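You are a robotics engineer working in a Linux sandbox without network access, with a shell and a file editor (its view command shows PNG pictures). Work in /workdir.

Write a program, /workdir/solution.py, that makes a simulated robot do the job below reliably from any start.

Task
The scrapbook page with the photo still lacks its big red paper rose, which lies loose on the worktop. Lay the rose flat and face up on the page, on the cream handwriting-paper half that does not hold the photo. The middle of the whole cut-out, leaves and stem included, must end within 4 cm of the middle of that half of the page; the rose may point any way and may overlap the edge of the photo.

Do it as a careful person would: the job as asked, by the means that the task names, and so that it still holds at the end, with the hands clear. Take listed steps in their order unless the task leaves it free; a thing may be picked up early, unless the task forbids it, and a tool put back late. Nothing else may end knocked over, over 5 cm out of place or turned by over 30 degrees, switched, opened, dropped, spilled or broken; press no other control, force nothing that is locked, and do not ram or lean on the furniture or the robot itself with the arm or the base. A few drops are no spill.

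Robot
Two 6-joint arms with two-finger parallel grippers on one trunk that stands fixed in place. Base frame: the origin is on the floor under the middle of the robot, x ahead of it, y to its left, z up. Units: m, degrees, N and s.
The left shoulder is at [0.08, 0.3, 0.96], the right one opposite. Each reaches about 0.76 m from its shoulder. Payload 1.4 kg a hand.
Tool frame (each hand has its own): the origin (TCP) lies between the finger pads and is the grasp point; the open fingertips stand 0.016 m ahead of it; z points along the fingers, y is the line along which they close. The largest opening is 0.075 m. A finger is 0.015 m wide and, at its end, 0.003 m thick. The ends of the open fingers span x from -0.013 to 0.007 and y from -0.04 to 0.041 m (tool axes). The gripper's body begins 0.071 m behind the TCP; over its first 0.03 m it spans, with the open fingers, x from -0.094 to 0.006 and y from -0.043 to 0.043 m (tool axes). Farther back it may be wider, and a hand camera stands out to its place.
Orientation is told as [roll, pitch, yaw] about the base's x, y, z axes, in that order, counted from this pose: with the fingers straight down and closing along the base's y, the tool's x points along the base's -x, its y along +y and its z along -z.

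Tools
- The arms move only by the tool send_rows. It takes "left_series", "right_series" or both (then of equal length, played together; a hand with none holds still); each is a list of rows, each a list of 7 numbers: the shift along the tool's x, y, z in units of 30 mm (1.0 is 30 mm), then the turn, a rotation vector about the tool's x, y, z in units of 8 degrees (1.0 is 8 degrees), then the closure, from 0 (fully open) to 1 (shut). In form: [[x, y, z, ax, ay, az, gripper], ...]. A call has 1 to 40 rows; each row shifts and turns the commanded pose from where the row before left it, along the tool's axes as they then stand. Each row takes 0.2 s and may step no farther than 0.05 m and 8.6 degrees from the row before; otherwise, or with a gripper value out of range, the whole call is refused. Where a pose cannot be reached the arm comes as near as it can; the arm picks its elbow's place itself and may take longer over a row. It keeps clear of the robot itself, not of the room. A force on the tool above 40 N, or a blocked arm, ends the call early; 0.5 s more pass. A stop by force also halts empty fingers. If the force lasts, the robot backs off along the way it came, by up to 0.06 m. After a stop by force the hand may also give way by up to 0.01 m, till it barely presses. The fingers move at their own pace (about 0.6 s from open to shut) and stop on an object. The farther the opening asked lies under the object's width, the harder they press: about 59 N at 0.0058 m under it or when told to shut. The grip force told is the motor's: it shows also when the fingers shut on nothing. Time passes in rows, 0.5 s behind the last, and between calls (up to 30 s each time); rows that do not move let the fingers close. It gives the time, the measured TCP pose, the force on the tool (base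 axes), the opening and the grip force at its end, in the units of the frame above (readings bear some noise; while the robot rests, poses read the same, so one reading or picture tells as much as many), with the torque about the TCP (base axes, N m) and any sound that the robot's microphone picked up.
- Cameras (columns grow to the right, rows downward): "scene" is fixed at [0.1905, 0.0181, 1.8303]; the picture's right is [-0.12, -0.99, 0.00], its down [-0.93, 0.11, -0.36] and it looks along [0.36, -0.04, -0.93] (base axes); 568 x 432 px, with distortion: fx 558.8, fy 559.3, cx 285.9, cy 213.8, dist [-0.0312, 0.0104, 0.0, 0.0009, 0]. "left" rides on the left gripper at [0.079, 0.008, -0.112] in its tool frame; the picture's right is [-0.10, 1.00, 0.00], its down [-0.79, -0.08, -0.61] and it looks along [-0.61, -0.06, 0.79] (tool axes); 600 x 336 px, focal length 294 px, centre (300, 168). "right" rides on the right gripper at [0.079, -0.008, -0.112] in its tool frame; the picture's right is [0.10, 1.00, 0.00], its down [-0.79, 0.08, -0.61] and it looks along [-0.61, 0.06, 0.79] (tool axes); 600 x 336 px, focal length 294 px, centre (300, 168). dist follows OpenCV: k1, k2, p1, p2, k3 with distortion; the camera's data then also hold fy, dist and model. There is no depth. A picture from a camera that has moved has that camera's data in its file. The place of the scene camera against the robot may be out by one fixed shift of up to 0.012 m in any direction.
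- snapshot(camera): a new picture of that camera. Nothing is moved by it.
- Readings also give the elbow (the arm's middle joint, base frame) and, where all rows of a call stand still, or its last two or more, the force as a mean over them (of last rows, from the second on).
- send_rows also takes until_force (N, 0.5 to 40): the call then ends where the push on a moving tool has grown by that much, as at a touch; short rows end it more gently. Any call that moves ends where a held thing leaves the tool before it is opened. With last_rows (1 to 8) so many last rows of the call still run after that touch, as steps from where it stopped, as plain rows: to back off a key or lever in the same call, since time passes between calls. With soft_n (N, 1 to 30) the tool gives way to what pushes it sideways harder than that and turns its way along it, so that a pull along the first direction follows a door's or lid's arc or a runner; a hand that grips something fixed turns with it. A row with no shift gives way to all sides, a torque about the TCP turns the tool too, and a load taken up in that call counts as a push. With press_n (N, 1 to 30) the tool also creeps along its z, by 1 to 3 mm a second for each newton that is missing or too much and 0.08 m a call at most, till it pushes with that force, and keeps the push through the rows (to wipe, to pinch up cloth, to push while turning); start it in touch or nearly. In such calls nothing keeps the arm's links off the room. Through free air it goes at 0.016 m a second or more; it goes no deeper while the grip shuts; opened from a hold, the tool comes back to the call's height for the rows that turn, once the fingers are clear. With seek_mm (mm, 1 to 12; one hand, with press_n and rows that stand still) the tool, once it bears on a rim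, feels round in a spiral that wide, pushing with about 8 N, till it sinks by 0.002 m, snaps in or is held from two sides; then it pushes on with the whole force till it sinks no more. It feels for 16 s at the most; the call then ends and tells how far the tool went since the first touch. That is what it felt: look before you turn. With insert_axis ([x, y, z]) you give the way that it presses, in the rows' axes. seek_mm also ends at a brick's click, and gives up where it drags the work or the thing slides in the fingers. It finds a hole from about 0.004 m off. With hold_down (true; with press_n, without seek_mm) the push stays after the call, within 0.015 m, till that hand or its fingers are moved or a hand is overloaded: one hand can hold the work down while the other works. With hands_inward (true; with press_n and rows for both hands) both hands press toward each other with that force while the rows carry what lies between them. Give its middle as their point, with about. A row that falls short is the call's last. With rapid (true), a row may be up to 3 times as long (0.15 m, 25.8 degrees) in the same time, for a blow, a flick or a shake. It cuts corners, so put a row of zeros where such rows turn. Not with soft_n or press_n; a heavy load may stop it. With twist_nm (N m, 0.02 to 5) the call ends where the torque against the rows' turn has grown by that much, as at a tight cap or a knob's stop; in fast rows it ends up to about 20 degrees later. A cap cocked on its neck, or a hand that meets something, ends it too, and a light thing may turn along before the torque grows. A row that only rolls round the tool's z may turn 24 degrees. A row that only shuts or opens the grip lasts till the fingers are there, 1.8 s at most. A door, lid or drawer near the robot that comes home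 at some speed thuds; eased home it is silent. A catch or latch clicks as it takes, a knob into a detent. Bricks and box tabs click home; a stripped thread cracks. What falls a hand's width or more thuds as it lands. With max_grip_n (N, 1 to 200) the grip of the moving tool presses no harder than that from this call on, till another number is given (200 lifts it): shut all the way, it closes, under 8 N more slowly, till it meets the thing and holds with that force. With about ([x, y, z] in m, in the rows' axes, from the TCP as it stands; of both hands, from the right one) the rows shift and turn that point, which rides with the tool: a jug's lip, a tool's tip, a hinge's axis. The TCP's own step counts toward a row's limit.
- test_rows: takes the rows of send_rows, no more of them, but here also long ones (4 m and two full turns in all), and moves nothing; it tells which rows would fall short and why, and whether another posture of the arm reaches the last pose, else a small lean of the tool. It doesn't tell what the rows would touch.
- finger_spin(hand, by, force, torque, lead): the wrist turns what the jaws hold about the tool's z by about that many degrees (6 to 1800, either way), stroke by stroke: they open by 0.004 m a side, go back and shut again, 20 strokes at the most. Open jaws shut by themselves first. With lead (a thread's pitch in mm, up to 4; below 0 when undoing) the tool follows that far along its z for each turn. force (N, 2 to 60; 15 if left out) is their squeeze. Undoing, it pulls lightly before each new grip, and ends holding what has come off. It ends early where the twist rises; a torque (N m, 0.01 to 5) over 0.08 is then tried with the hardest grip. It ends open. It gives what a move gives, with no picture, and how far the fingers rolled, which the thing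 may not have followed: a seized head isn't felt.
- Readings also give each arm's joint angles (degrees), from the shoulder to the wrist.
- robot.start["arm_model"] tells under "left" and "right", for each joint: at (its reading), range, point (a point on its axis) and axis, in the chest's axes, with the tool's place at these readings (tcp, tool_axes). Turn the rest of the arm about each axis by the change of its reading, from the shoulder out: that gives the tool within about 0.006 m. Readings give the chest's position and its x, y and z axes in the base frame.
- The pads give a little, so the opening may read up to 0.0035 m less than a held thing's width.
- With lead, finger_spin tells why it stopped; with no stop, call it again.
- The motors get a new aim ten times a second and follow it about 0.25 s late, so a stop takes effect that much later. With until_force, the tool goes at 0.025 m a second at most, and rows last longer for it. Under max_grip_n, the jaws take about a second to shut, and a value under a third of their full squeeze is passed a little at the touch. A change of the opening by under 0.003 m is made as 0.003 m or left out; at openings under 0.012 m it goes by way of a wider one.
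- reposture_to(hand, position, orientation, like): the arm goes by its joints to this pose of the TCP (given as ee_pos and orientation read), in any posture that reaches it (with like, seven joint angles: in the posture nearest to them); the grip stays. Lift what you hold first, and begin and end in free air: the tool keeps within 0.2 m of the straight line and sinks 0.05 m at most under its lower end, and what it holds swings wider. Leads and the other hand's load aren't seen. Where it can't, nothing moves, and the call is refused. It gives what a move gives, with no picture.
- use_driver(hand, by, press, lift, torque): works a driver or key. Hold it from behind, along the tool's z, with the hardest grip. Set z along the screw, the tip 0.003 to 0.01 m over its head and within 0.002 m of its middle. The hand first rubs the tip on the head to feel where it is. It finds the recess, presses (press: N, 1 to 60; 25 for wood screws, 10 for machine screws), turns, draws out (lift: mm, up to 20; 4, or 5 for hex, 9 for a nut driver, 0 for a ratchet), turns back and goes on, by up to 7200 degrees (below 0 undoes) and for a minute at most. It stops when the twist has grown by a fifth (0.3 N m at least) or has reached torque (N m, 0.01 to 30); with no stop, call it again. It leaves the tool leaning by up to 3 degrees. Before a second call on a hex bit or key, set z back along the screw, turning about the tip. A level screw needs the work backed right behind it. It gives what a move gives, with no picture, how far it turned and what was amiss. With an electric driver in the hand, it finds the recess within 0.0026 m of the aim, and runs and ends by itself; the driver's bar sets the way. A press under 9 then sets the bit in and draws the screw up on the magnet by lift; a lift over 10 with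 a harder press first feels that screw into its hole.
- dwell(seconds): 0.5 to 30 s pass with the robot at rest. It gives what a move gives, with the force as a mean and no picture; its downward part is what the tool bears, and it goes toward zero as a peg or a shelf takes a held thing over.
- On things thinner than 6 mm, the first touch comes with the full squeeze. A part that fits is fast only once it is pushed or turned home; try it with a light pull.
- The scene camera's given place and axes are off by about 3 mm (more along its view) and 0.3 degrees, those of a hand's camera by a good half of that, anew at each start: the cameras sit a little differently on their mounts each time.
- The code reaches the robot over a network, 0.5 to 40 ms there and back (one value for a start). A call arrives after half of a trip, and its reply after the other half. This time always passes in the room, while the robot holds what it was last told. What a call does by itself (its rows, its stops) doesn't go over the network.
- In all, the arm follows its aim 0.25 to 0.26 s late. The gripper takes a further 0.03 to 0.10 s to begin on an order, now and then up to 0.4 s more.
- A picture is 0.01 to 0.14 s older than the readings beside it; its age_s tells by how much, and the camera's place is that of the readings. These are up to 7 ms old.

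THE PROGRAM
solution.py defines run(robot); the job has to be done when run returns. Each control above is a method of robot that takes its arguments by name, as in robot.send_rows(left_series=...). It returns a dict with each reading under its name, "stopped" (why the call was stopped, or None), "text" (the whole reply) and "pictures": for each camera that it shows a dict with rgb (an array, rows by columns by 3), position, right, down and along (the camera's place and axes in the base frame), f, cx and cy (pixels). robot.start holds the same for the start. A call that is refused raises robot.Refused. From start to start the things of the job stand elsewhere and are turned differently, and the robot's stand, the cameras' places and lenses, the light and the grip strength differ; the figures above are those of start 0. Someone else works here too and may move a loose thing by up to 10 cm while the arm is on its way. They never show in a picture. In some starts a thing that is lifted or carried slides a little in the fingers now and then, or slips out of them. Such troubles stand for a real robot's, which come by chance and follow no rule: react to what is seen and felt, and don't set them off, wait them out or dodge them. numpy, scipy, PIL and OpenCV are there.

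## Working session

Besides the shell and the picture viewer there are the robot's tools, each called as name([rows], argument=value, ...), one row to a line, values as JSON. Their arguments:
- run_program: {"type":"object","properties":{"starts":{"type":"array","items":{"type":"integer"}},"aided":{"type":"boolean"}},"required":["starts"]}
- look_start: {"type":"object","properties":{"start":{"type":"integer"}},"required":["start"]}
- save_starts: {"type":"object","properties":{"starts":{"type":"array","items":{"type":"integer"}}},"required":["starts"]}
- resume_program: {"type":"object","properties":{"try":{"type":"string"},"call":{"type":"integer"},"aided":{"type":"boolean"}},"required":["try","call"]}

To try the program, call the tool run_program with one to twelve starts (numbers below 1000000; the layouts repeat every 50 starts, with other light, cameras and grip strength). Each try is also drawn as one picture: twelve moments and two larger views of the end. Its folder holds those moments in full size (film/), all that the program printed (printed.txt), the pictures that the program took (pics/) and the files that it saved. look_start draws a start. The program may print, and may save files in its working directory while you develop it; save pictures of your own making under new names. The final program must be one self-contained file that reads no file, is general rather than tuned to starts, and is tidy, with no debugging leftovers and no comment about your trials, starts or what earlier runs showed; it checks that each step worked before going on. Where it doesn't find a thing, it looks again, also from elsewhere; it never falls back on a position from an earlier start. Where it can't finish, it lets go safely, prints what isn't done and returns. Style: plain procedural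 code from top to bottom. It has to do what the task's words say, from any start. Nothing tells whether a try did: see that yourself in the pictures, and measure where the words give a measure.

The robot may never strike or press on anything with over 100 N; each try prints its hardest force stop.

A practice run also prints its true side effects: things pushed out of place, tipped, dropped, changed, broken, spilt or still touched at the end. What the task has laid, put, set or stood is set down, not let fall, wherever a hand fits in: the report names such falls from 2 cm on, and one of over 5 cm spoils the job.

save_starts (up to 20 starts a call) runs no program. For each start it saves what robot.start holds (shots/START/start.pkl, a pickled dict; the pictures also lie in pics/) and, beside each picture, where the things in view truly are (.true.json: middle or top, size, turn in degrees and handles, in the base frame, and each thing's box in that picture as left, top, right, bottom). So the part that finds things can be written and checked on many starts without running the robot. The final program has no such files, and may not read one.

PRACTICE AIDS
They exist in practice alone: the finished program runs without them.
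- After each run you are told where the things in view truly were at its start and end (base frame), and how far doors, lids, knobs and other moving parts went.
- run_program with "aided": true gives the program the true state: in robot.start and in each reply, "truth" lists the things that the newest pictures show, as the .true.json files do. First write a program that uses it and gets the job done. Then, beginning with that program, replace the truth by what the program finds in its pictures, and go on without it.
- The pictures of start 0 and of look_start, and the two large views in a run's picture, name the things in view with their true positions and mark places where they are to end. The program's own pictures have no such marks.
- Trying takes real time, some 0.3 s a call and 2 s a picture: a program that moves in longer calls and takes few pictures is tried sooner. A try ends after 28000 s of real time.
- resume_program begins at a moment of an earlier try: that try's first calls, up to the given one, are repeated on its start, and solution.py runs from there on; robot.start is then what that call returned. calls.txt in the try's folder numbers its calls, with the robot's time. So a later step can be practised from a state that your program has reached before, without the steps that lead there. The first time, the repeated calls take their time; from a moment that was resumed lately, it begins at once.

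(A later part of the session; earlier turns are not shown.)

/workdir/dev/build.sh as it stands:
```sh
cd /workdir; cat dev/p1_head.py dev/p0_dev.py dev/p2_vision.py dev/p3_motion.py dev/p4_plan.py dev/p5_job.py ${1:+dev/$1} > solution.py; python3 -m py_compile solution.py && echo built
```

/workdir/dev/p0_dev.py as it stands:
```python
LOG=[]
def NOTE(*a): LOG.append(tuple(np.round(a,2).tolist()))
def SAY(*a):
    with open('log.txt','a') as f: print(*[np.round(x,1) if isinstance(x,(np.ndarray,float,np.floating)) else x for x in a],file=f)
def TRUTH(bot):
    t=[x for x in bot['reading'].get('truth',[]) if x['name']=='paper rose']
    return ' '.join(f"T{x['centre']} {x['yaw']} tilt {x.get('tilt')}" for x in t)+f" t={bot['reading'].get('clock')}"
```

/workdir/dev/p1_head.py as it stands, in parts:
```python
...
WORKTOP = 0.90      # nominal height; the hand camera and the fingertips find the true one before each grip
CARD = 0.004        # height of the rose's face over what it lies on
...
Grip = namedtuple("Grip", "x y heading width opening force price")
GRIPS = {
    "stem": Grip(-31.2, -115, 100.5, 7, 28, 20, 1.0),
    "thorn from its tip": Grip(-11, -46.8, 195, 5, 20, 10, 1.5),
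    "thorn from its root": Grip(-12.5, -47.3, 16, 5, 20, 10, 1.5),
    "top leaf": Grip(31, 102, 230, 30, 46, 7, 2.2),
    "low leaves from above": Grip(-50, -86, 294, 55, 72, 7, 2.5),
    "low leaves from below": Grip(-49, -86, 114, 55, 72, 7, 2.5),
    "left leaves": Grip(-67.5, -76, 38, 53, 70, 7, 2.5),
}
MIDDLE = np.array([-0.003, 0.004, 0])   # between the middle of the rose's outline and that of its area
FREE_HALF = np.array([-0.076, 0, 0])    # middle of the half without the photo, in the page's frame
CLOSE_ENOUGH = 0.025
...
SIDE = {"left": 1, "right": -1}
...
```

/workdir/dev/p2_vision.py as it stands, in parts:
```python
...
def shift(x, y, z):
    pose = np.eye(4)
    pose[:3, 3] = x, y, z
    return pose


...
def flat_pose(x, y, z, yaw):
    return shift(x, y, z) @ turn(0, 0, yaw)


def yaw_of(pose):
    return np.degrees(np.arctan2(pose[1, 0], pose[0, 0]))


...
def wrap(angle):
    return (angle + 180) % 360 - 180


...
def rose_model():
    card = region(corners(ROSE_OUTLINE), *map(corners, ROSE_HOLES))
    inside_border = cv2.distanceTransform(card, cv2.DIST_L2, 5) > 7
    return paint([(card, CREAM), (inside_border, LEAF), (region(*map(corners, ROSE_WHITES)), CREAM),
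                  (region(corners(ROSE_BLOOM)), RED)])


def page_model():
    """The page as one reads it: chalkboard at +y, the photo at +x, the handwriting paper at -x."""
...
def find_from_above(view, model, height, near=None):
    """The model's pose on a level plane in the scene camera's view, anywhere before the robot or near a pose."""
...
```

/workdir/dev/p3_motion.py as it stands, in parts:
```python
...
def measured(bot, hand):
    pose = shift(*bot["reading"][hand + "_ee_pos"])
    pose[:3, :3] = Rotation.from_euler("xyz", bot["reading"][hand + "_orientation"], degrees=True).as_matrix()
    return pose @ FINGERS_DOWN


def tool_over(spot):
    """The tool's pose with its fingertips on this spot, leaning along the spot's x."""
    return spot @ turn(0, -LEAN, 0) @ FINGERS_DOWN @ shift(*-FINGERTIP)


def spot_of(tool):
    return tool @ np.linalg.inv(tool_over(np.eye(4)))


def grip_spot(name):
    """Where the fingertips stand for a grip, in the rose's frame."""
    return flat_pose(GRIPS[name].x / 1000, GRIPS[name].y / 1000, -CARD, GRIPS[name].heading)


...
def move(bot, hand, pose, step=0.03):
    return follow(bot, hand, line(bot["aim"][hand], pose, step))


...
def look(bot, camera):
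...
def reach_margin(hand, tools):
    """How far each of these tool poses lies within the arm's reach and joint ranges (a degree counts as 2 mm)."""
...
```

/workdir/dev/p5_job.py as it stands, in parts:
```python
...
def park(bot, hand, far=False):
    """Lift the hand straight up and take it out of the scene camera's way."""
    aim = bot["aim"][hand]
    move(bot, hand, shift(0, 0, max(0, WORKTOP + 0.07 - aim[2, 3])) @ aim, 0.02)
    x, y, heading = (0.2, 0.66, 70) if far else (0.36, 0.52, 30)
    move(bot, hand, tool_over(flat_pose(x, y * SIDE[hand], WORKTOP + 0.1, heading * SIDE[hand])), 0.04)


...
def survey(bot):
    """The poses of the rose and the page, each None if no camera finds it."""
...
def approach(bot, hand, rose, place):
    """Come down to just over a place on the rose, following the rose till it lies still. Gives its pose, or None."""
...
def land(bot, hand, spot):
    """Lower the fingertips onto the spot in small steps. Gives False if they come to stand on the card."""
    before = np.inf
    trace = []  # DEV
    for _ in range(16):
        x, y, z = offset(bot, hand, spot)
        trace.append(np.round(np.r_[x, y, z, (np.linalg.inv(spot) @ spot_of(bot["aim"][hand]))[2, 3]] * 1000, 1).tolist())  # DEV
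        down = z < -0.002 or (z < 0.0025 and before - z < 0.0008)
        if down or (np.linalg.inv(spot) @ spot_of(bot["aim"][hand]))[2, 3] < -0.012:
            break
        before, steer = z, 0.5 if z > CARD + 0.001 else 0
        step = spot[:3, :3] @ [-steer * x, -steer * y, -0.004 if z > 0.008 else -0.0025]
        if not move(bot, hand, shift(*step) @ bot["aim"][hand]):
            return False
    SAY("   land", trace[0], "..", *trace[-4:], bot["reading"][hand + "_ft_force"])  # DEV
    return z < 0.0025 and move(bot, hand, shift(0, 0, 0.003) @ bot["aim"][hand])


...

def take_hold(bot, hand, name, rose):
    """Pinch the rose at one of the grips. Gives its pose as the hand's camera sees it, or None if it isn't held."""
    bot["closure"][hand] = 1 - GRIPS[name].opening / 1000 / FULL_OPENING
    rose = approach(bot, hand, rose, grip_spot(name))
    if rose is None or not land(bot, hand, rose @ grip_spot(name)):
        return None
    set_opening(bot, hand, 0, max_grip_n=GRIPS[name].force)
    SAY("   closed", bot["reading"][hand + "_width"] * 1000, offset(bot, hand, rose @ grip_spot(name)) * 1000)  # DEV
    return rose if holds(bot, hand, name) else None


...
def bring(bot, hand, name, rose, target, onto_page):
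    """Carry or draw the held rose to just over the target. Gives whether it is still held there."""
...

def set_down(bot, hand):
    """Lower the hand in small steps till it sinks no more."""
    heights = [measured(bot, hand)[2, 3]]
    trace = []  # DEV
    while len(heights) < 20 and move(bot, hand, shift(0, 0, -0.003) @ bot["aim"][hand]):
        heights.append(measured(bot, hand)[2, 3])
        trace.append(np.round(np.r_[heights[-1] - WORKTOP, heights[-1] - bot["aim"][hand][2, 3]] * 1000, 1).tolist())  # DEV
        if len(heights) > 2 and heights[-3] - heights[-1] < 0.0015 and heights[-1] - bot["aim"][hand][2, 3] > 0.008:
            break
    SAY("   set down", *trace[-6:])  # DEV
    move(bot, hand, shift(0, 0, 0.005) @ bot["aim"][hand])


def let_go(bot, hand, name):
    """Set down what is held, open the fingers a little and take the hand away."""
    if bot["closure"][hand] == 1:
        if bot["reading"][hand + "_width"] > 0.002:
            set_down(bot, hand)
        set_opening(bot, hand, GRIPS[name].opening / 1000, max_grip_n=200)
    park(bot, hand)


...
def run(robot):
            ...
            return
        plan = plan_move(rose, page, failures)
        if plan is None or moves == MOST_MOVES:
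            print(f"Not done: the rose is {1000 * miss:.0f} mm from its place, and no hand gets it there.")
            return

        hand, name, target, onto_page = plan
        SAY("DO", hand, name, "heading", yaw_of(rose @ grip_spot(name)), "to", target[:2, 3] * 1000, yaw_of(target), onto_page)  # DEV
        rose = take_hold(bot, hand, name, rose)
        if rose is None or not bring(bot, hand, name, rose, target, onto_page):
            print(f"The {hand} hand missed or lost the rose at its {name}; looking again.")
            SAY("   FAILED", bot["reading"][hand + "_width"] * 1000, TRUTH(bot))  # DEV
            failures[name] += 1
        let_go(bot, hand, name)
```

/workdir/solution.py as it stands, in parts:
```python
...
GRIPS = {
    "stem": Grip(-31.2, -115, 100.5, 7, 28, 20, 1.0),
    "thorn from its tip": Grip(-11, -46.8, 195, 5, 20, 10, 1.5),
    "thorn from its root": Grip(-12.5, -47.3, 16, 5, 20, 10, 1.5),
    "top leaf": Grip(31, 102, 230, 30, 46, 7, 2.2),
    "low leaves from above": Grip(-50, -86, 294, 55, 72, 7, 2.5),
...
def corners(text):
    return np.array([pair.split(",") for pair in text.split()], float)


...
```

```bash
cd /workdir; for s in 0 1 2 22; do echo "=== $s"; cat runs/014_start$s/log.txt; done
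```

```text
=== 0
survey scene [ 615.  -223.8  -83.1] [562.9 104.8 -89.7] [(0.79, 1.0), (0.63, 1.0)] T[0.621, -0.231, 0.903] -83.0 tilt 0 t=7.9
DO right stem heading 17.4 to [561.8 175.8] -45.0 True
   high chg 14.3 tip [-42.7   9.   66.9] tilt [-2.1  1. ] [(0.8, 0.94)] T[0.621, -0.231, 0.903] -83.0 tilt 0 t=12.9
   low chg 1.4 tip [-4.7  0.3 16.3] tilt [-2.2  0.9] [(0.79, 0.69)] T[0.621, -0.231, 0.903] -83.0 tilt 0 t=15.1
   land [-4.7, 0.3, 16.3, 15.4] .. [2.6, -0.6, 9.8, 3.4] [0.8, -0.3, 4.9, -0.6] [1.1, 0.2, 2.1, -3.1] [1.5, 0.2, 1.4, -5.6] [-0.8, -0.3, 2.9]
   closed 6.9 [1.4 0.5 1.6]
   lifted [-1.6 -0.4 16.8]
   brought 6.9 [-1.8  0.9 28.7]
   over goal [13.2  0.7] -0.7 [(0.53, 1.0), (0.53, 1.0), (0.18, 1.0), (0.17, 1.0)] T[0.556, 0.17, 0.931] -46.0 tilt 2 t=30.9
   set down [40.7, 6.5] [40.2, 9.0]
survey scene [560.  181.6 -45.2] [562.9 104.7 -89.7] [(0.62, 1.0), (0.59, 0.8), (0.59, 0.8), (0.23, 0.95), (0.13, 0.81)] T[0.568, 0.177, 0.903] -46.0 tilt 0 t=41.1
DONE 6.1 moves 1
=== 1
survey scene [ 568.2 -346.8   95.3] [572.2  53.9 -89.8] [(0.82, 1.0), (0.59, 0.99), (0.33, 0.97), (0.59, 0.99), (0.3, 0.83)] T[0.566, -0.35, 0.903] 95.0 tilt 0 t=7.9
DO right top leaf heading -34.7 to [ 531.9 -291.5] 160.0 False
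   high chg 47.4 tip [ 13.7 -18.   60.2] tilt [-0.6 -0.5] [(0.2, 0.98), (0.74, 0.85)] T[0.537, -0.305, 0.903] 94.0 tilt 0 t=12.9
   high chg 12.3 tip [-16.2  -0.2  57.4] tilt [-0.5 -0.8] [(0.74, 0.86)] T[0.532, -0.297, 0.903] 93.0 tilt 0 t=14.8
   low chg 1.0 tip [ 1.7  1.5 22.2] tilt [-0.6 -0.7] [(0.74, 0.76)] T[0.532, -0.297, 0.903] 93.0 tilt 0 t=16.7
   land [1.7, 1.5, 22.2, 16.8] .. [-0.0, -0.3, 5.3, 0.8] [0.0, 0.1, 2.5, -1.7] [-0.2, -0.0, 0.3, -4.2] [0.2, 0.0, -0.0, -6.7] [0.1, 2.2, 3.7]
   closed 30.0 [ 0.  -0.6 -0. ]
   lifted [ 0.1 -0.1  0.4]
   brought 30.0 [-1.   0.4  4.6]
   set down [21.4, 3.0] [19.5, 4.1] [15.9, 3.5] [15.4, 6.0] [14.8, 8.4]
survey scene [ 537.4 -288.3  159.1] [572.2  53.9 -89.8] [(0.79, 1.0), (0.59, 0.99), (0.33, 0.97), (0.59, 0.99), (0.3, 0.83)] T[0.535, -0.293, 0.903] 159.0 tilt 0 t=40.8
DO right thorn from its tip heading -5.9 to [ 528.5 -295.5] -135.0 False
   high chg 7.2 tip [-58.8   4.3  60. ] tilt [ 0.1 -0.1] [(0.72, 0.73)] T[0.535, -0.293, 0.903] 159.0 tilt 0 t=46.5
   low chg 0.9 tip [-4.  -0.2 15.6] tilt [ 0.1 -0.1] [(0.6, 0.61)] T[0.535, -0.293, 0.903] 159.0 tilt 0 t=48.6
   land [-4.0, -0.2, 15.6, 15.6] .. [2.1, 0.1, 3.4, -5.4] [2.6, -0.2, 3.0, -7.9] [2.7, -0.1, 2.6, -10.4] [2.8, -0.3, 2.3, -12.9] [1.6, 0.5, 6.8]
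   closed 0.0 [ 3.  -0.8  1.7]
   FAILED 0.0 T[0.535, -0.293, 0.903] 159.0 tilt 0 t=58.4
survey scene [ 537.4 -288.4  159.1] [572.2  53.9 -89.8] [(0.79, 1.0), (0.59, 0.99), (0.33, 0.97), (0.59, 0.99), (0.3, 0.83)] T[0.535, -0.293, 0.903] 159.0 tilt 0 t=63.4
DO right thorn from its tip heading -5.9 to [ 528.5 -295.5] -135.0 False
   high chg 6.8 tip [-57.4   4.   62. ] tilt [ 0.1 -0.1] [(0.71, 0.73)] T[0.535, -0.293, 0.903] 159.0 tilt 0 t=69.0
   low chg 0.8 tip [-4.  -1.6 17.4] tilt [ 0.2 -0.2] [(0.6, 0.62)] T[0.535, -0.293, 0.903] 159.0 tilt 0 t=71.1
   land [-4.0, -1.6, 17.4, 15.3] .. [1.8, 0.3, 6.1, -0.7] [1.0, 0.1, 3.2, -3.2] [1.7, 1.1, 2.7, -5.7] [1.9, 0.2, 2.3, -8.2] [-0.1, 0.3, 4.1]
   closed 0.0 [3.1 1.5 2.9]
   FAILED 0.0 T[0.535, -0.293, 0.903] 159.0 tilt 0 t=79.7
survey scene [ 537.4 -288.4  159.1] [572.2  53.9 -89.8] [(0.79, 1.0), (0.59, 0.99), (0.33, 0.97), (0.59, 0.99), (0.3, 0.83)] T[0.535, -0.293, 0.903] 159.0 tilt 0 t=84.5
DO right thorn from its tip heading -5.9 to [ 528.5 -295.5] -135.0 False
   high chg 7.6 tip [-58.6   4.9  61.5] tilt [ 0.1 -0.1] [(0.71, 0.73)] T[0.535, -0.293, 0.903] 159.0 tilt 0 t=90.2
   low chg 1.1 tip [-4.7 -1.8 17.4] tilt [ 0.1 -0.1] [(0.6, 0.63)] T[0.535, -0.293, 0.903] 159.0 tilt 0 t=92.3
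   land [-4.7, -1.8, 17.4, 16.0] .. [2.4, -0.1, 3.4, -5.0] [2.6, 0.0, 2.9, -7.5] [2.9, 0.4, 2.6, -10.0] [2.8, 0.4, 2.5, -12.5] [0.5, 0.7, 7.5]
   closed 0.0 [4.8 0.1 2.7]
   FAILED 0.0 T[0.535, -0.293, 0.903] 159.0 tilt 0 t=102.2
survey scene [ 537.4 -288.3  159.1] [572.2  53.9 -89.8] [(0.79, 1.0), (0.59, 0.99), (0.33, 0.97), (0.59, 0.99), (0.3, 0.83)] T[0.535, -0.293, 0.903] 159.0 tilt 0 t=107.2
DO right thorn from its tip heading -5.9 to [ 528.5 -295.5] -135.0 False
   high chg 7.0 tip [-58.6   3.1  61.3] tilt [ 0.1 -0.1] [(0.72, 0.73)] T[0.535, -0.293, 0.903] 159.0 tilt 0 t=112.5
   low chg 0.7 tip [-4.3 -1.3 16.6] tilt [ 0.1 -0.1] [(0.6, 0.62)] T[0.535, -0.293, 0.903] 159.0 tilt 0 t=114.5
   land [-4.3, -1.3, 16.6, 15.7] .. [2.1, 0.3, 3.2, -2.8] [2.7, 0.1, 2.9, -5.3] [2.8, 0.1, 2.7, -7.8] [3.0, 0.1, 2.4, -10.3] [2.6, 0.7, 5.1]
   closed 4.2 [1.8 2.6 0.1]
   lifted [0.1 0.3 0.7]
   brought 4.2 [-1.5  1.8  6.3]
   set down [22.2, 4.3] [20.3, 5.4] [17.7, 5.8] [15.0, 6.1] [14.4, 8.5] [14.2, 11.3]
survey scene [ 523.9 -298.6 -142.4] [572.2  53.9 -89.8] [(0.82, 1.0), (0.59, 0.99), (0.33, 0.97), (0.59, 0.99), (0.3, 0.83)] T[0.522, -0.303, 0.903] -142.0 tilt 0 t=141.2
DO right stem heading -41.9 to [570.8 125. ] -50.0 True
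   high chg 6.9 tip [-35.4   0.4  60.4] tilt [-0.6 -0.9] [(0.8, 0.89)] T[0.522, -0.303, 0.903] -142.0 tilt 0 t=146.8
   low chg 0.8 tip [-0.6  0.3 21.7] tilt [-0.7 -0.7] [(0.78, 0.75)] T[0.522, -0.303, 0.903] -142.0 tilt 0 t=148.7
   land [-0.6, 0.3, 21.7, 16.5] .. [-0.2, 0.6, 5.0, -2.0] [-0.2, 1.1, 1.9, -4.5] [0.5, 0.6, 0.2, -7.0] [0.9, 0.5, 0.1, -9.5] [1.4, 2.2, 5.7]
   closed 6.7 [ 1.4 -1.2  0.3]
   lifted [-1.7 -3.4 16.4]
   brought 6.4 [-2.6  1.7 29.2]
   over goal [ 5.  -1.2] 1.1 [(0.58, 1.0), (0.27, 1.0), (0.25, 1.0), (0.14, 1.0)] T[0.564, 0.122, 0.936] -49.0 tilt 2 t=166.6
   set down [47.2, 7.1] [46.3, 9.2]
survey scene [570.5 125.7 -48.6] [572.1  53.7 -89.8] [(0.65, 1.0), (0.55, 0.79), (0.55, 0.79), (0.29, 0.82), (0.13, 0.8)] T[0.569, 0.121, 0.903] -49.0 tilt 0 t=177.0
DONE 1.0 moves 6
=== 2
survey scene [ 534.7 -254.2  -15.6] [566.   84.7 -90.1] [(0.78, 1.0), (0.62, 1.0)] T[0.539, -0.241, 0.903] -16.0 tilt 0 t=7.9
DO right thorn from its root heading 0.4 to [ 563.4 -309.9] -60.0 False
   high chg 19.8 tip [-43.5 -16.9  65.9] tilt [2.1 1.4] [(0.73, 0.92)] T[0.539, -0.241, 0.903] -16.0 tilt 0 t=12.5
   low chg 1.3 tip [-4.1  0.9 14.7] tilt [2.2 1.6] [(0.66, 0.91)] T[0.539, -0.241, 0.903] -16.0 tilt 0 t=14.7
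   land [-4.1, 0.9, 14.7, 15.0] .. [2.3, -0.5, 2.9, -6.0] [3.9, 0.3, 2.9, -8.5] [5.3, 0.3, 2.7, -11.0] [6.4, 0.6, 2.6, -13.5] [-0.6, -0.4, 6.7]
   FAILED 20.4 T[0.539, -0.241, 0.903] -16.0 tilt 0 t=21.9
survey scene [ 534.7 -254.2  -15.6] [566.   84.7 -90.1] [(0.78, 1.0), (0.62, 1.0)] T[0.539, -0.241, 0.903] -16.0 tilt 0 t=25.4
DO right thorn from its root heading 0.4 to [ 563.4 -309.9] -60.0 False
   high chg 18.8 tip [-40.7 -14.9  64.1] tilt [2.1 1.4] [(0.72, 0.92)] T[0.539, -0.241, 0.903] -16.0 tilt 0 t=30.0
   low chg 1.1 tip [-5.4 -2.1 14.7] tilt [2.2 1.5] [(0.66, 0.93)] T[0.539, -0.241, 0.903] -16.0 tilt 0 t=32.1
   land [-5.4, -2.1, 14.7, 15.2] .. [4.0, 0.3, 3.1, -5.8] [5.5, 0.7, 3.1, -8.3] [6.5, 1.0, 2.8, -10.8] [8.1, 0.7, 3.0, -13.3] [1.1, -0.5, 5.9]
   FAILED 20.4 T[0.539, -0.241, 0.903] -16.0 tilt 0 t=39.3
survey scene [ 534.7 -254.2  -15.6] [566.   84.7 -90.1] [(0.78, 1.0), (0.62, 1.0)] T[0.539, -0.241, 0.903] -16.0 tilt 0 t=42.8
DO right left leaves heading 22.4 to [ 603.5 -230. ] -60.0 False
   high chg 20.5 tip [-46.4 -16.3  63.7] tilt [2.1 1.9] [(0.79, 0.87)] T[0.539, -0.241, 0.903] -16.0 tilt 0 t=47.6
   low chg 1.3 tip [-1.   0.7 20.4] tilt [2.  2.1] [(0.75, 0.83)] T[0.539, -0.241, 0.903] -16.0 tilt 0 t=49.7
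   land [-1.0, 0.7, 20.4, 16.0] .. [-0.7, -0.4, 3.1, -2.5] [-0.9, -0.3, 0.3, -5.0] [-0.3, -0.2, -0.6, -7.5] [-0.2, -0.1, -0.8, -10.0] [-0.4, -1.1, 7.2]
   closed 53.8 [ 0.4 -2.1 -0.2]
   lifted [-0.3 -1.   0.2]
   brought 53.8 [ 0.5 -0.8  5.6]
   set down [18.0, 4.2] [16.6, 5.8] [14.0, 6.2] [13.5, 8.7] [12.9, 11.1]
survey scene [ 599.6 -241.5  -58.8] [566.   84.7 -90.1] [(0.79, 1.0), (0.62, 1.0)] T[0.604, -0.228, 0.903] -59.0 tilt 0 t=72.8
DO right stem heading 41.7 to [565.4 155.8] -45.0 True
   high chg 20.8 tip [-48.2 -14.   65.6] tilt [1.8 2.3] [(0.81, 0.86)] T[0.604, -0.228, 0.903] -59.0 tilt 0 t=78.1
   low chg 1.8 tip [-1.3 -0.6 20.6] tilt [1.5 2.4] [(0.8, 0.74)] T[0.604, -0.228, 0.903] -59.0 tilt 0 t=80.2
   land [-1.3, -0.6, 20.6, 16.3] .. [0.2, -0.4, 3.3, -2.2] [0.4, -0.1, 1.2, -4.7] [0.7, -0.2, 0.0, -7.2] [0.4, -0.8, -0.1, -9.7] [1.6, -0.5, 5.8]
   closed 6.5 [ 1.7 -2.5 -0. ]
   lifted [-1.1 -1.1 16.8]
   brought 6.7 [-1.6 -4.4 27.3]
   set down [40.7, 5.7] [40.3, 8.3]
survey scene [561.5 137.4 -44.5] [566.1  84.8 -90.1] [(0.65, 1.0), (0.59, 0.79), (0.59, 0.79), (0.11, 0.79), (0.16, 0.79)] T[0.566, 0.153, 0.904] -45.0 tilt 0 t=106.7
DONE 18.9 moves 4
=== 22
survey scene [ 573.1 -268.    52.1] [562.8  90.2 -90. ] [(0.8, 1.0), (0.67, 1.0)] T[0.58, -0.26, 0.903] 52.0 tilt 0 t=8.0
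DO right low leaves from above heading -13.9 to [ 523.5 -304.8] -30.0 False
   high chg 14.7 tip [-95.2 -11.4  66.5] tilt [-2.   3.2] [(0.67, 0.79)] T[0.58, -0.26, 0.903] 52.0 tilt 0 t=12.6
   low chg 5.2 tip [-2.4  2.1 14.6] tilt [-1.   3.4] [(0.37, 0.42), (0.56, 0.43), (0.56, 0.43), (0.21, 0.5), (0.36, 0.44)] T[0.58, -0.26, 0.903] 52.0 tilt 0 t=15.3
   land [-2.4, 2.1, 14.6, 11.1] .. [1.0, 0.4, 7.4, -0.9] [0.9, 0.3, 5.9, -3.4] [-0.4, -0.0, 0.5, -5.9] [0.2, 0.2, -0.1, -8.4] [0.3, 0.5, 2.5]
   closed 57.4 [ 0.9  1.7 -0.5]
   lifted [ 0.4 -0.1  1.2]
!!! stopped stopped in row 4 (right hand): the held thing left the tool; the commanded pose is now the measured one [] [-3.5, 35.9, 0.0, 77.9, 29.1, 103.0, 14.2] 25
   FAILED 28.4 T[0.58, -0.26, 0.903] 52.0 tilt 0 t=28.2
   set down [12.7, 2.1] [12.7, 5.1] [12.6, 8.0]
survey scene [ 573.1 -268.    52.1] [562.8  90.2 -90. ] [(0.79, 1.0), (0.67, 1.0)] T[0.58, -0.26, 0.903] 52.0 tilt 0 t=36.3
DO right low leaves from above heading -13.9 to [ 523.5 -304.8] -30.0 False
   high chg 14.7 tip [-97.6 -11.5  66.1] tilt [-1.9  3.1] [(0.68, 0.81)] T[0.58, -0.26, 0.903] 52.0 tilt 0 t=40.9
   low chg 5.3 tip [-3.7  2.5 14. ] tilt [-1.   3.4] [(0.35, 0.45), (0.57, 0.44), (0.57, 0.44), (0.57, 0.44), (0.22, 0.51)] T[0.58, -0.26, 0.903] 52.0 tilt 0 t=43.6
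   land [-3.7, 2.5, 14.0, 10.9] .. [2.1, 0.4, 2.4, -4.6] [2.7, 0.2, 1.0, -7.1] [2.7, 0.4, -1.0, -9.6] [3.2, 0.0, -1.1, -12.1] [2.3, 0.5, 5.1]
   closed 56.0 [ 4.6  0.2 -0.6]
   lifted [0.  0.5 1.1]
!!! stopped stopped in row 8 (right hand): the held thing left the tool; the commanded pose is now the measured one [] [-3.2, 30.8, 0.0, 85.5, 30.5, 113.4, 27.3] 25
   FAILED 39.8 T[0.566, -0.27, 0.903] 41.0 tilt 0 t=58.0
   set down [13.5, 1.9] [13.8, 5.2] [13.0, 7.4] [13.1, 10.5]
survey scene [ 559.2 -277.6   40.9] [562.8  90.2 -90. ] [(0.8, 1.0), (0.67, 1.0)] T[0.566, -0.27, 0.903] 41.0 tilt 0 t=66.6
DO right thorn from its root heading 56.9 to [ 560.9 -304.4] -60.0 False
   high chg 14.3 tip [-46.5   1.8  68.3] tilt [-0.8  1.8] [(0.72, 0.91)] T[0.566, -0.27, 0.903] 41.0 tilt 0 t=72.8
   low chg 3.4 tip [-2.5  3.2 19.8] tilt [-0.8  1.8] [(0.65, 0.91)] T[0.566, -0.27, 0.903] 41.0 tilt 0 t=74.8
   land [-2.5, 3.2, 19.8, 14.2] .. [0.6, 0.0, 5.6, -1.8] [0.0, 0.0, 2.2, -4.3] [0.9, -0.9, -0.2, -6.8] [1.0, -1.0, -0.4, -9.3] [3.2, -2.3, 3.0]
   closed 4.2 [ 0.4 -2.  -0.1]
   lifted [-0.4 -0.2  3.4]
   brought 4.2 [-0.5 -1.8  4.9]
   set down [16.2, 3.5] [15.5, 5.8] [12.6, 5.9] [11.3, 7.6] [11.3, 10.6]
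survey scene [ 559.  -315.4  -65.9] [562.8  90.2 -90. ] [(0.79, 1.0), (0.67, 1.0)] T[0.566, -0.308, 0.903] -66.0 tilt 0 t=100.0
DO right stem heading 34.6 to [562.  161.3] -45.0 True
   high chg 15.4 tip [-47.   -5.   66.6] tilt [-1.5  2.2] [(0.8, 0.91)] T[0.566, -0.308, 0.903] -66.0 tilt 0 t=105.1
   low chg 3.4 tip [-2.1  1.  19.7] tilt [-1.6  2. ] [(0.81, 0.73)] T[0.566, -0.308, 0.903] -66.0 tilt 0 t=107.2
   land [-2.1, 1.0, 19.7, 14.3] .. [0.3, -0.6, 5.7, -0.2] [-0.4, 0.7, 2.3, -2.7] [0.3, 0.5, 0.1, -5.2] [-0.2, -0.3, -0.1, -7.7] [-2.0, -0.6, 5.0]
   closed 6.2 [ 0.1  1.2 -0.1]
   lifted [-1.7  1.1 17.6]
   brought 6.2 [-0.7 -2.2 27. ]
   over goal [ 7.9 13.8] -2.5 [(0.47, 1.0), (0.27, 1.0), (0.47, 1.0), (0.13, 1.0)] T[0.562, 0.157, 0.928] -48.0 tilt 2 t=124.3
   set down [35.2, 3.5] [33.3, 4.6] [34.0, 8.3]
survey scene [562.4 164.9 -46.9] [562.8  90.2 -90. ] [(0.66, 1.0), (0.65, 0.79)] T[0.57, 0.175, 0.903] -47.0 tilt 0 t=135.0
DONE 3.6 moves 4
```

```bash
cd /workdir; grep -h "set down" runs/011*/log.txt runs/010*/log.txt 2>/dev/null | head -20; cat > dev/t_clear.py <<'EOF'
import sys; sys.path.insert(0,'/workdir')
import numpy as np, cv2
import solution as S
K=6
def P(p): return np.int32(np.c_[(p[:,0]+110)*K,(140-p[:,1])*K])
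img=np.full((280*K,220*K,3),255,np.uint8)
cv2.fillPoly(img,[P(S.corners(S.ROSE_OUTLINE))]+[P(S.corners(h)) for h in S.ROSE_HOLES],(190,190,190))
cols=[(255,0,0),(0,140,0),(0,0,255),(200,0,200),(0,150,200),(200,120,0),(0,0,0)]
for (n,g),c in zip(S.GRIPS.items(),cols):
    h=np.radians(g.heading); R=np.array([[np.cos(h),-np.sin(h)],[np.sin(h),np.cos(h)]])
    for op,th in ((g.opening,2),(g.width,1)):
      for s in (-1,1):
        f=np.array([[-3.4,s*op/2],[4.8,s*op/2],[4.8,s*(op/2+3)],[-3.4,s*(op/2+3)]])@R.T+[g.x,g.y]
        cv2.polylines(img,[P(f)],True,c,th)
cv2.imwrite('/workdir/dev/v.png',img[:, :])
EOF
python3 dev/t_clear.py
```

```text
(no output)
```

View /workdir/dev/v.png

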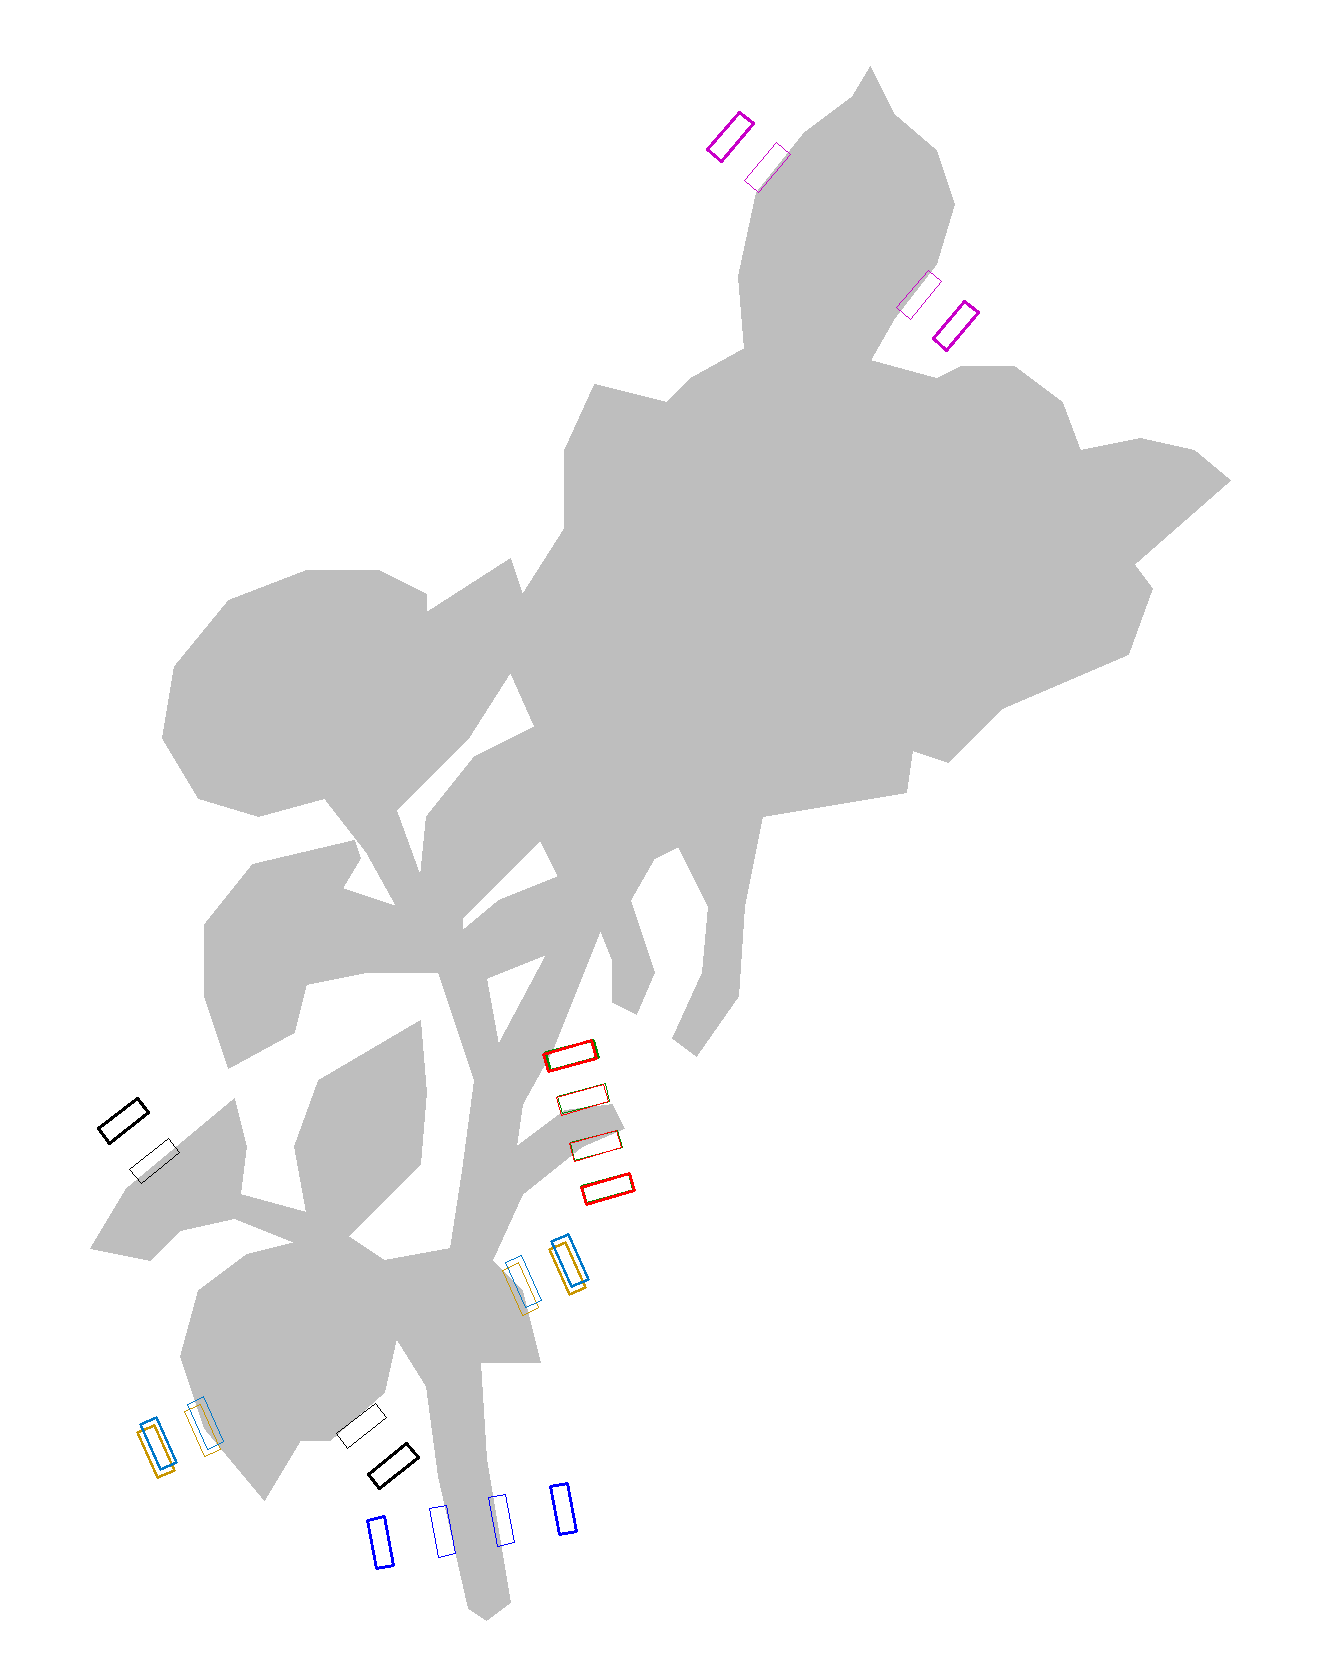

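```bash
cd /workdir; cat dev/ex4.py; cat dev/t_plan.py; ls runs/011_start0; cat runs/011_start0/printed.txt | head -30; cat runs/012_start32/log.txt | head -30
```

```text
GRIPS.update({'wide296':Grip(-50,-85,294,0,57,75,20,1),'wide114':Grip(-50,-85,114,0,57,75,20,1),'leaf245':Grip(31.2,102,245,0,32,50,20,1),'leaf290':Grip(30.5,102,292,0,37,54,20,1),
 'stemf':Grip(-31.8,-110,278,0,7,28,20,1),'wide38':Grip(-68,-76,37,0,54,70,20,1),'side196':Grip(58.6,52.3,196,0,56,72,20,1),'side77':Grip(77,48.5,195,0,36,54,20,1),
 'thornf':GRIPS['thorn, from its root'],'thorn':GRIPS['thorn, from its tip']})
PLAN={37:[('wide296',0,55),('leaf245',0,35),('leaf290',0,55),('stemf',0,35),('wide296',0,55),('leaf245',0,35),('leaf290',0,55)],
      -9:[('wide38',0,-30),('thornf',10,-5),('thornf',-10,-30),('wide38',0,-70),('stem',16,-80),('stem',-16,-70),('wide114',0,-110)],
      168:[('side196',0,140),('side77',0,175),('thorn',10,140),('thorn',-10,175),('side196',0,140),('side77',0,175)]}
def run(robot):
    bot = {"robot": robot, "reading": robot.start, "closure": dict.fromkeys(SIDE, 0.0),
           "rose": rose_model(), "page": page_model()}
    bot["aim"] = {hand: measured(bot, hand) for hand in SIDE}
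    hand='right'; park(bot,hand)
    rose,page=survey(bot)
    for name,skew,yaw in PLAN[min(PLAN,key=lambda k:abs(wrap(k-yaw_of(rose))))]:
        rose=flat_pose(*rose[:2,3],0.904,yaw_of(rose))
        SAY('DO',name,skew,yaw_of(rose@grip_spot(name)),'margin',reach_margin(hand,tool_over(rose@grip_spot(name)))*1000)
        target=page@flat_pose(0.35,-0.03,0.003,0); target=flat_pose(*target[:3,3],yaw)
        take_hold(bot,hand,rose,name,skew)
        ok=0.002<bot['reading']['right_width']<(GRIPS[name].width+6)/1000
        if ok:
            LOG.clear(); r=find_from_hand(look(bot,hand),bot['rose'],spot_of(measured(bot,hand))@np.linalg.inv(grip_spot(name)),0.03,16)
            if r is not None:
                D=np.linalg.inv(r)@spot_of(measured(bot,hand)); SAY('   in rose',D[:3,3]*1000,yaw_of(D)%360,TRUTH(bot))
            ok=bring(bot,hand,name,target,False)
        SAY('RESULT',name,ok,bot['reading']['right_width']*1000)
        let_go(bot,hand,name)
        rose=find_from_above(look(bot,'scene'),bot['rose'],0.904); SAY('   after',TRUTH(bot),'target',target[:2,3]*1000,yaw_of(target))
import json,time,collections
exec(''.join(open(f'dev/{p}.py').read() for p in ('p1_head','p0_dev','p2_vision','p3_motion','p4_plan')))
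for s in range(40):
    t=json.load(open(f'/workdir/shots/{s}/pics/000_scene.true.json'))['things']
    r=[x for x in t if x['name']=='paper rose'][0]; p=[x for x in t if x['name']=='scrapbook page'][0]
    rose=flat_pose(*r['centre'][:2],0.904,r['yaw']); page=flat_pose(*p['centre'][:2],0.901,-90); out=f"{s} {r['centre'][:2]} {r['yaw']} {p['centre'][:2]}:"
    for i in range(6):
        if gap(rose@shift(*MIDDLE),goal_of(page))<CLOSE_ENOUGH: break
        t0=time.time(); pl=plan_move(rose,page,dict.fromkeys(GRIPS,0)); dt=time.time()-t0
        if pl is None: out+=' NONE'; break
        h,n,tg,op=pl; sk=0
        m0=reach_margin(h,tool_over(rose@grip_spot(n)@turn(0,0,sk)@shift(0,0,0.025))); m1=reach_margin(h,tool_over(tg@grip_spot(n)@shift(0,0,0.025)))
        out+=f" [{h[0]} {n[:5]}{n[-5:]} h{yaw_of(rose@grip_spot(n))+sk:.0f}>{yaw_of(tg@grip_spot(n)):.0f} m{m0*1000:.0f}/{m1*1000:.0f} d{gap(tg@shift(*MIDDLE),goal_of(page))*1000:.0f}]"; rose=tg
    print(out)
print(dt)
calls.txt
film
film.png
log.txt
pics
printed.txt
solution.py
The rose lies on the page.
survey [ 614.  -283.4   63.7] [568.   47.8 -89.7] [(0.83, 1.0), (0.66, 1.0)] T[0.615, -0.282, 0.903] 63.0 tilt 0 t=4.0
DO neck10 -38.3
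   high chg 6.7 tip [-27.3  -5.8  58.1] tilt [ 0.9 -1.2] [(0.78, 0.83)] T[0.615, -0.282, 0.903] 63.0 tilt 0 t=8.3
   low chg 63.3 tip [-42.2  46.8  23.8] tilt [ 0.8 -1.3] [(0.84, 0.56)] T[0.623, -0.34, 0.903] 66.0 tilt 0 t=10.1
   high chg 2.1 tip [-28.6   1.6  56.8] tilt [ 0.7 -1.3] [(0.79, 0.82)] T[0.623, -0.34, 0.903] 66.0 tilt 0 t=11.5
   low chg 1.5 tip [-0.8  0.9 24.6] tilt [ 0.6 -1.3] [(0.74, 0.7)] T[0.623, -0.34, 0.903] 66.0 tilt 0 t=13.2
   down [-0.8, 0.9, 24.6, 17.1] .. [0.5, 0.2, 10.9, 3.1] [0.7, 0.6, 7.3, -0.4] [0.2, -0.3, 3.8, -3.9] [0.9, -0.9, -0.1, -7.4] [0.7, -1.7, -2.0, -10.9] [-2.8, 0.2, 2.9]
!!! stopped stopped in row 1 (right hand): the held thing left the tool; the commanded pose is now the measured one False
   closed 12.6 [-0.  -1.6  3.3]
   in rose [25.7 93.3 -0.9] 258.1 T[0.623, -0.34, 0.903] 65.0 tilt 0 t=21.8
   lifted [-0.5 -0.6 -0.3]
   lost 0.0 T[0.623, -0.34, 0.903] 65.0 tilt 0 t=26.8
RESULT neck10 False 0.0
   after T[0.623, -0.34, 0.903] 65.0 tilt 0 t=32.0 target [ 589.9 -302.1] 115.0
DO par6 -64.4
   high chg 6.0 tip [-28.7  -5.1  57.9] tilt [ 0.4 -1.4] [(0.76, 0.83)] T[0.623, -0.34, 0.903] 65.0 tilt 0 t=35.5
   low chg 2.0 tip [-1.1 -0.5  9.9] tilt [ 0.2 -1.4] [(0.78, 0.7)] T[0.623, -0.34, 0.903] 65.0 tilt 0 t=37.3
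   down [-1.1, -0.5, 9.9, 15.3] .. [-0.4, 0.1, 8.5, 11.8] [-0.5, -0.6, 4.8, 8.3] [0.1, 1.3, 3.7, 4.8] [-0.7, -0.4, -1.6, 1.3] [-0.9, 0.1, -2.2, -2.2] [5.7, 1.7, 3.9]
   closed 29.9 [-0.7  0.  -2.2]
   in rose [ 31.7 103.7  -5.6] 230.2 T[0.623, -0.34, 0.903] 65.0 tilt 0 t=43.7
   lifted [ 0.3 -0.6 -0.2]
   brought 29.9 [-1.4  1.2  1.2]
   down [-1.3, 0.9, 1.3, 4.0] .. [4.5, 2.8, 0.5, -6.5] [6.3, 2.2, 0.3, -10.0] [8.1, 2.6, -0.1, -13.5] [9.6, 2.7, -0.2, -17.0] [11.9, 2.8, -0.2, -20.5] [-1.1, 2.0, 7.2]
RESULT par6 True 29.9
   after T[0.564, -0.305, 0.903] 114.0 tilt 0 t=58.6 target [ 549.9 -302.3] 115.0
DO neck6 12.1
   high chg 4.1 tip [-36.8  -2.2  52.9] tilt [ 0.3 -0.5] [(0.79, 0.76)] T[0.564, -0.305, 0.903] 114.0 tilt 0 t=61.6
   low chg 1.0 tip [-0.1 -2.3 21.4] tilt [ 0.4 -0.6] [(0.75, 0.67)] T[0.564, -0.305, 0.903] 114.0 tilt 0 t=63.4
   down [-0.1, -2.3, 21.4, 16.5] .. [0.2, -0.1, 9.6, 6.0] [-0.1, 0.4, 5.7, 2.5] [-0.1, 0.0, 2.5, -1.0] [0.9, -0.8, 0.0, -4.5] [2.1, -2.1, -2.1, -8.0] [2.1, -1.3, 4.2]
!!! stopped stopped in row 3 (right hand): the held thing left the tool; the commanded pose is now the measured one False
```

```bash
cd /workdir; python3 - <<'EOF'
import re
p=open('dev/p1_head.py').read()
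a=p.index('GRIPS = {'); b=p.index('MIDDLE =')
p=p[:a]+'''GRIPS = {
    "stem": Grip(-31.2, -115, 100.5, 7, 28, 20, 1.0),
    "thorn from its tip": Grip(-7.8, -48, 195, 5, 18, 10, 1.5),
    "thorn from its root": Grip(-10.5, -48.8, 16, 5, 18, 10, 1.5),
    "top leaf": Grip(31, 102, 230, 30, 46, 7, 2.2),
    "low leaves from above": Grip(-50, -86, 286, 57, 73, 10, 2.5),
    "low leaves from below": Grip(-49.5, -87, 106, 57, 73, 10, 2.5),
    "left leaves": Grip(-67.5, -76, 38, 53, 70, 10, 2.5),
}
RETRY_SHIFTS = (0, 0.0025, -0.0025)     # along the fingers, for repeated tries at one grip
'''+p[b:]
open('dev/p1_head.py','w').write(p)
p=open('dev/p5_job.py').read()
p=p.replace('''    """Lower the fingertips onto the spot in small steps. Gives False if they come to stand on the card."""''','''    """Lower the fingertips onto the spot in small steps. Gives whether they got there."""''')
p=p.replace('down = z < -0.002 or (z < 0.0025 and before - z < 0.0008)','down = z < -0.002 or (z < 0.0022 and before - z < 0.0008)')
p=p.replace('return z < 0.0025 and move(','return z < CARD and move(')
p=p.replace('def take_hold(bot, hand, name, rose):','def take_hold(bot, hand, name, rose, tries):')
p=p.replace('''    rose = approach(bot, hand, rose, grip_spot(name))
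    if rose is None or not land(bot, hand, rose @ grip_spot(name)):''','''    place = grip_spot(name) @ shift(RETRY_SHIFTS[tries % len(RETRY_SHIFTS)], 0, 0)
    rose = approach(bot, hand, rose, place)
    if rose is None or not land(bot, hand, rose @ place):''')
p=p.replace('rose = take_hold(bot, hand, name, rose)','rose = take_hold(bot, hand, name, rose, failures[name])')
a=p.index('def set_down'); b=p.index('def let_go')
p=p[:a]+'''def set_down(bot, hand):
    """Lower the hand in small steps till it sinks no more. Above the worktop, a stall may be the joints' friction."""
    heights = [spot_of(measured(bot, hand))[2, 3]]
    trace = []  # DEV
    while len(heights) < 30 and move(bot, hand, shift(0, 0, -0.003) @ bot["aim"][hand]):
        heights.append(spot_of(measured(bot, hand))[2, 3])
        lag = heights[-1] - spot_of(bot["aim"][hand])[2, 3]
        trace.append(np.round(np.r_[heights[-1] - WORKTOP, lag] * 1000, 1).tolist())  # DEV
        stalled = len(heights) > 2 and heights[-3] - heights[-1] < 0.0015
        if stalled and lag > (0.008 if heights[-1] < WORKTOP + 0.005 else 0.017):
            break
    SAY("   set down", *trace[-7:])  # DEV
    move(bot, hand, shift(0, 0, 0.005) @ bot["aim"][hand])


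'''+p[b:]
open('dev/p5_job.py','w').write(p)
EOF
cat > dev/ex5.py <<'EOF'
GRIPS.update({'sepal':Grip(10.6,-14,267,6,17,10,1)})
LA,TT,TR,LL,LB,TL='low leaves from above','thorn from its tip','thorn from its root','left leaves','low leaves from below','top leaf'
PLAN={52:[(LA,80),('sepal',50),(LA,80),('sepal',100),(LA,40),(TR,0),(TR,30)],
      -16:[(TR,20),(TR,-30),(TR,10),(LL,-30),(TR,-70),(LB,-110),(LB,-140),(TT,150)],
      95:[('sepal',60),(LA,95),(TL,160),(TT,190),(TT,140),(TT,170),(TT,130),(TL,90)]}
def run(robot):
    bot = {"robot": robot, "reading": robot.start, "closure": dict.fromkeys(SIDE, 0.0),
           "rose": rose_model(), "page": page_model()}
    bot["aim"] = {hand: measured(bot, hand) for hand in SIDE}
    hand='right'; park(bot,hand); park(bot,'left')
    rose,page=survey(bot)
    for name,yaw in PLAN[min(PLAN,key=lambda k:abs(wrap(k-yaw_of(rose))))]:
        SAY('DO',name,yaw_of(rose@grip_spot(name)),'margin',reach_margin(hand,tool_over(rose@grip_spot(name)))*1000)
        target=page@flat_pose(0.37,-0.04,0.003,0); target=flat_pose(*target[:3,3],yaw)
        r=take_hold(bot,hand,name,rose,0)
        ok=r is not None and bring(bot,hand,name,r,target,False)
        SAY('RESULT',name,r is not None,ok,bot['reading']['right_width']*1000)
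        let_go(bot,hand,name)
        rose=find_from_above(look(bot,'scene'),bot['rose'],0.904); SAY('   after',TRUTH(bot),'target',target[:2,3]*1000,yaw_of(target))
EOF
sh dev/build.sh ex5.py
```

```text
built
```

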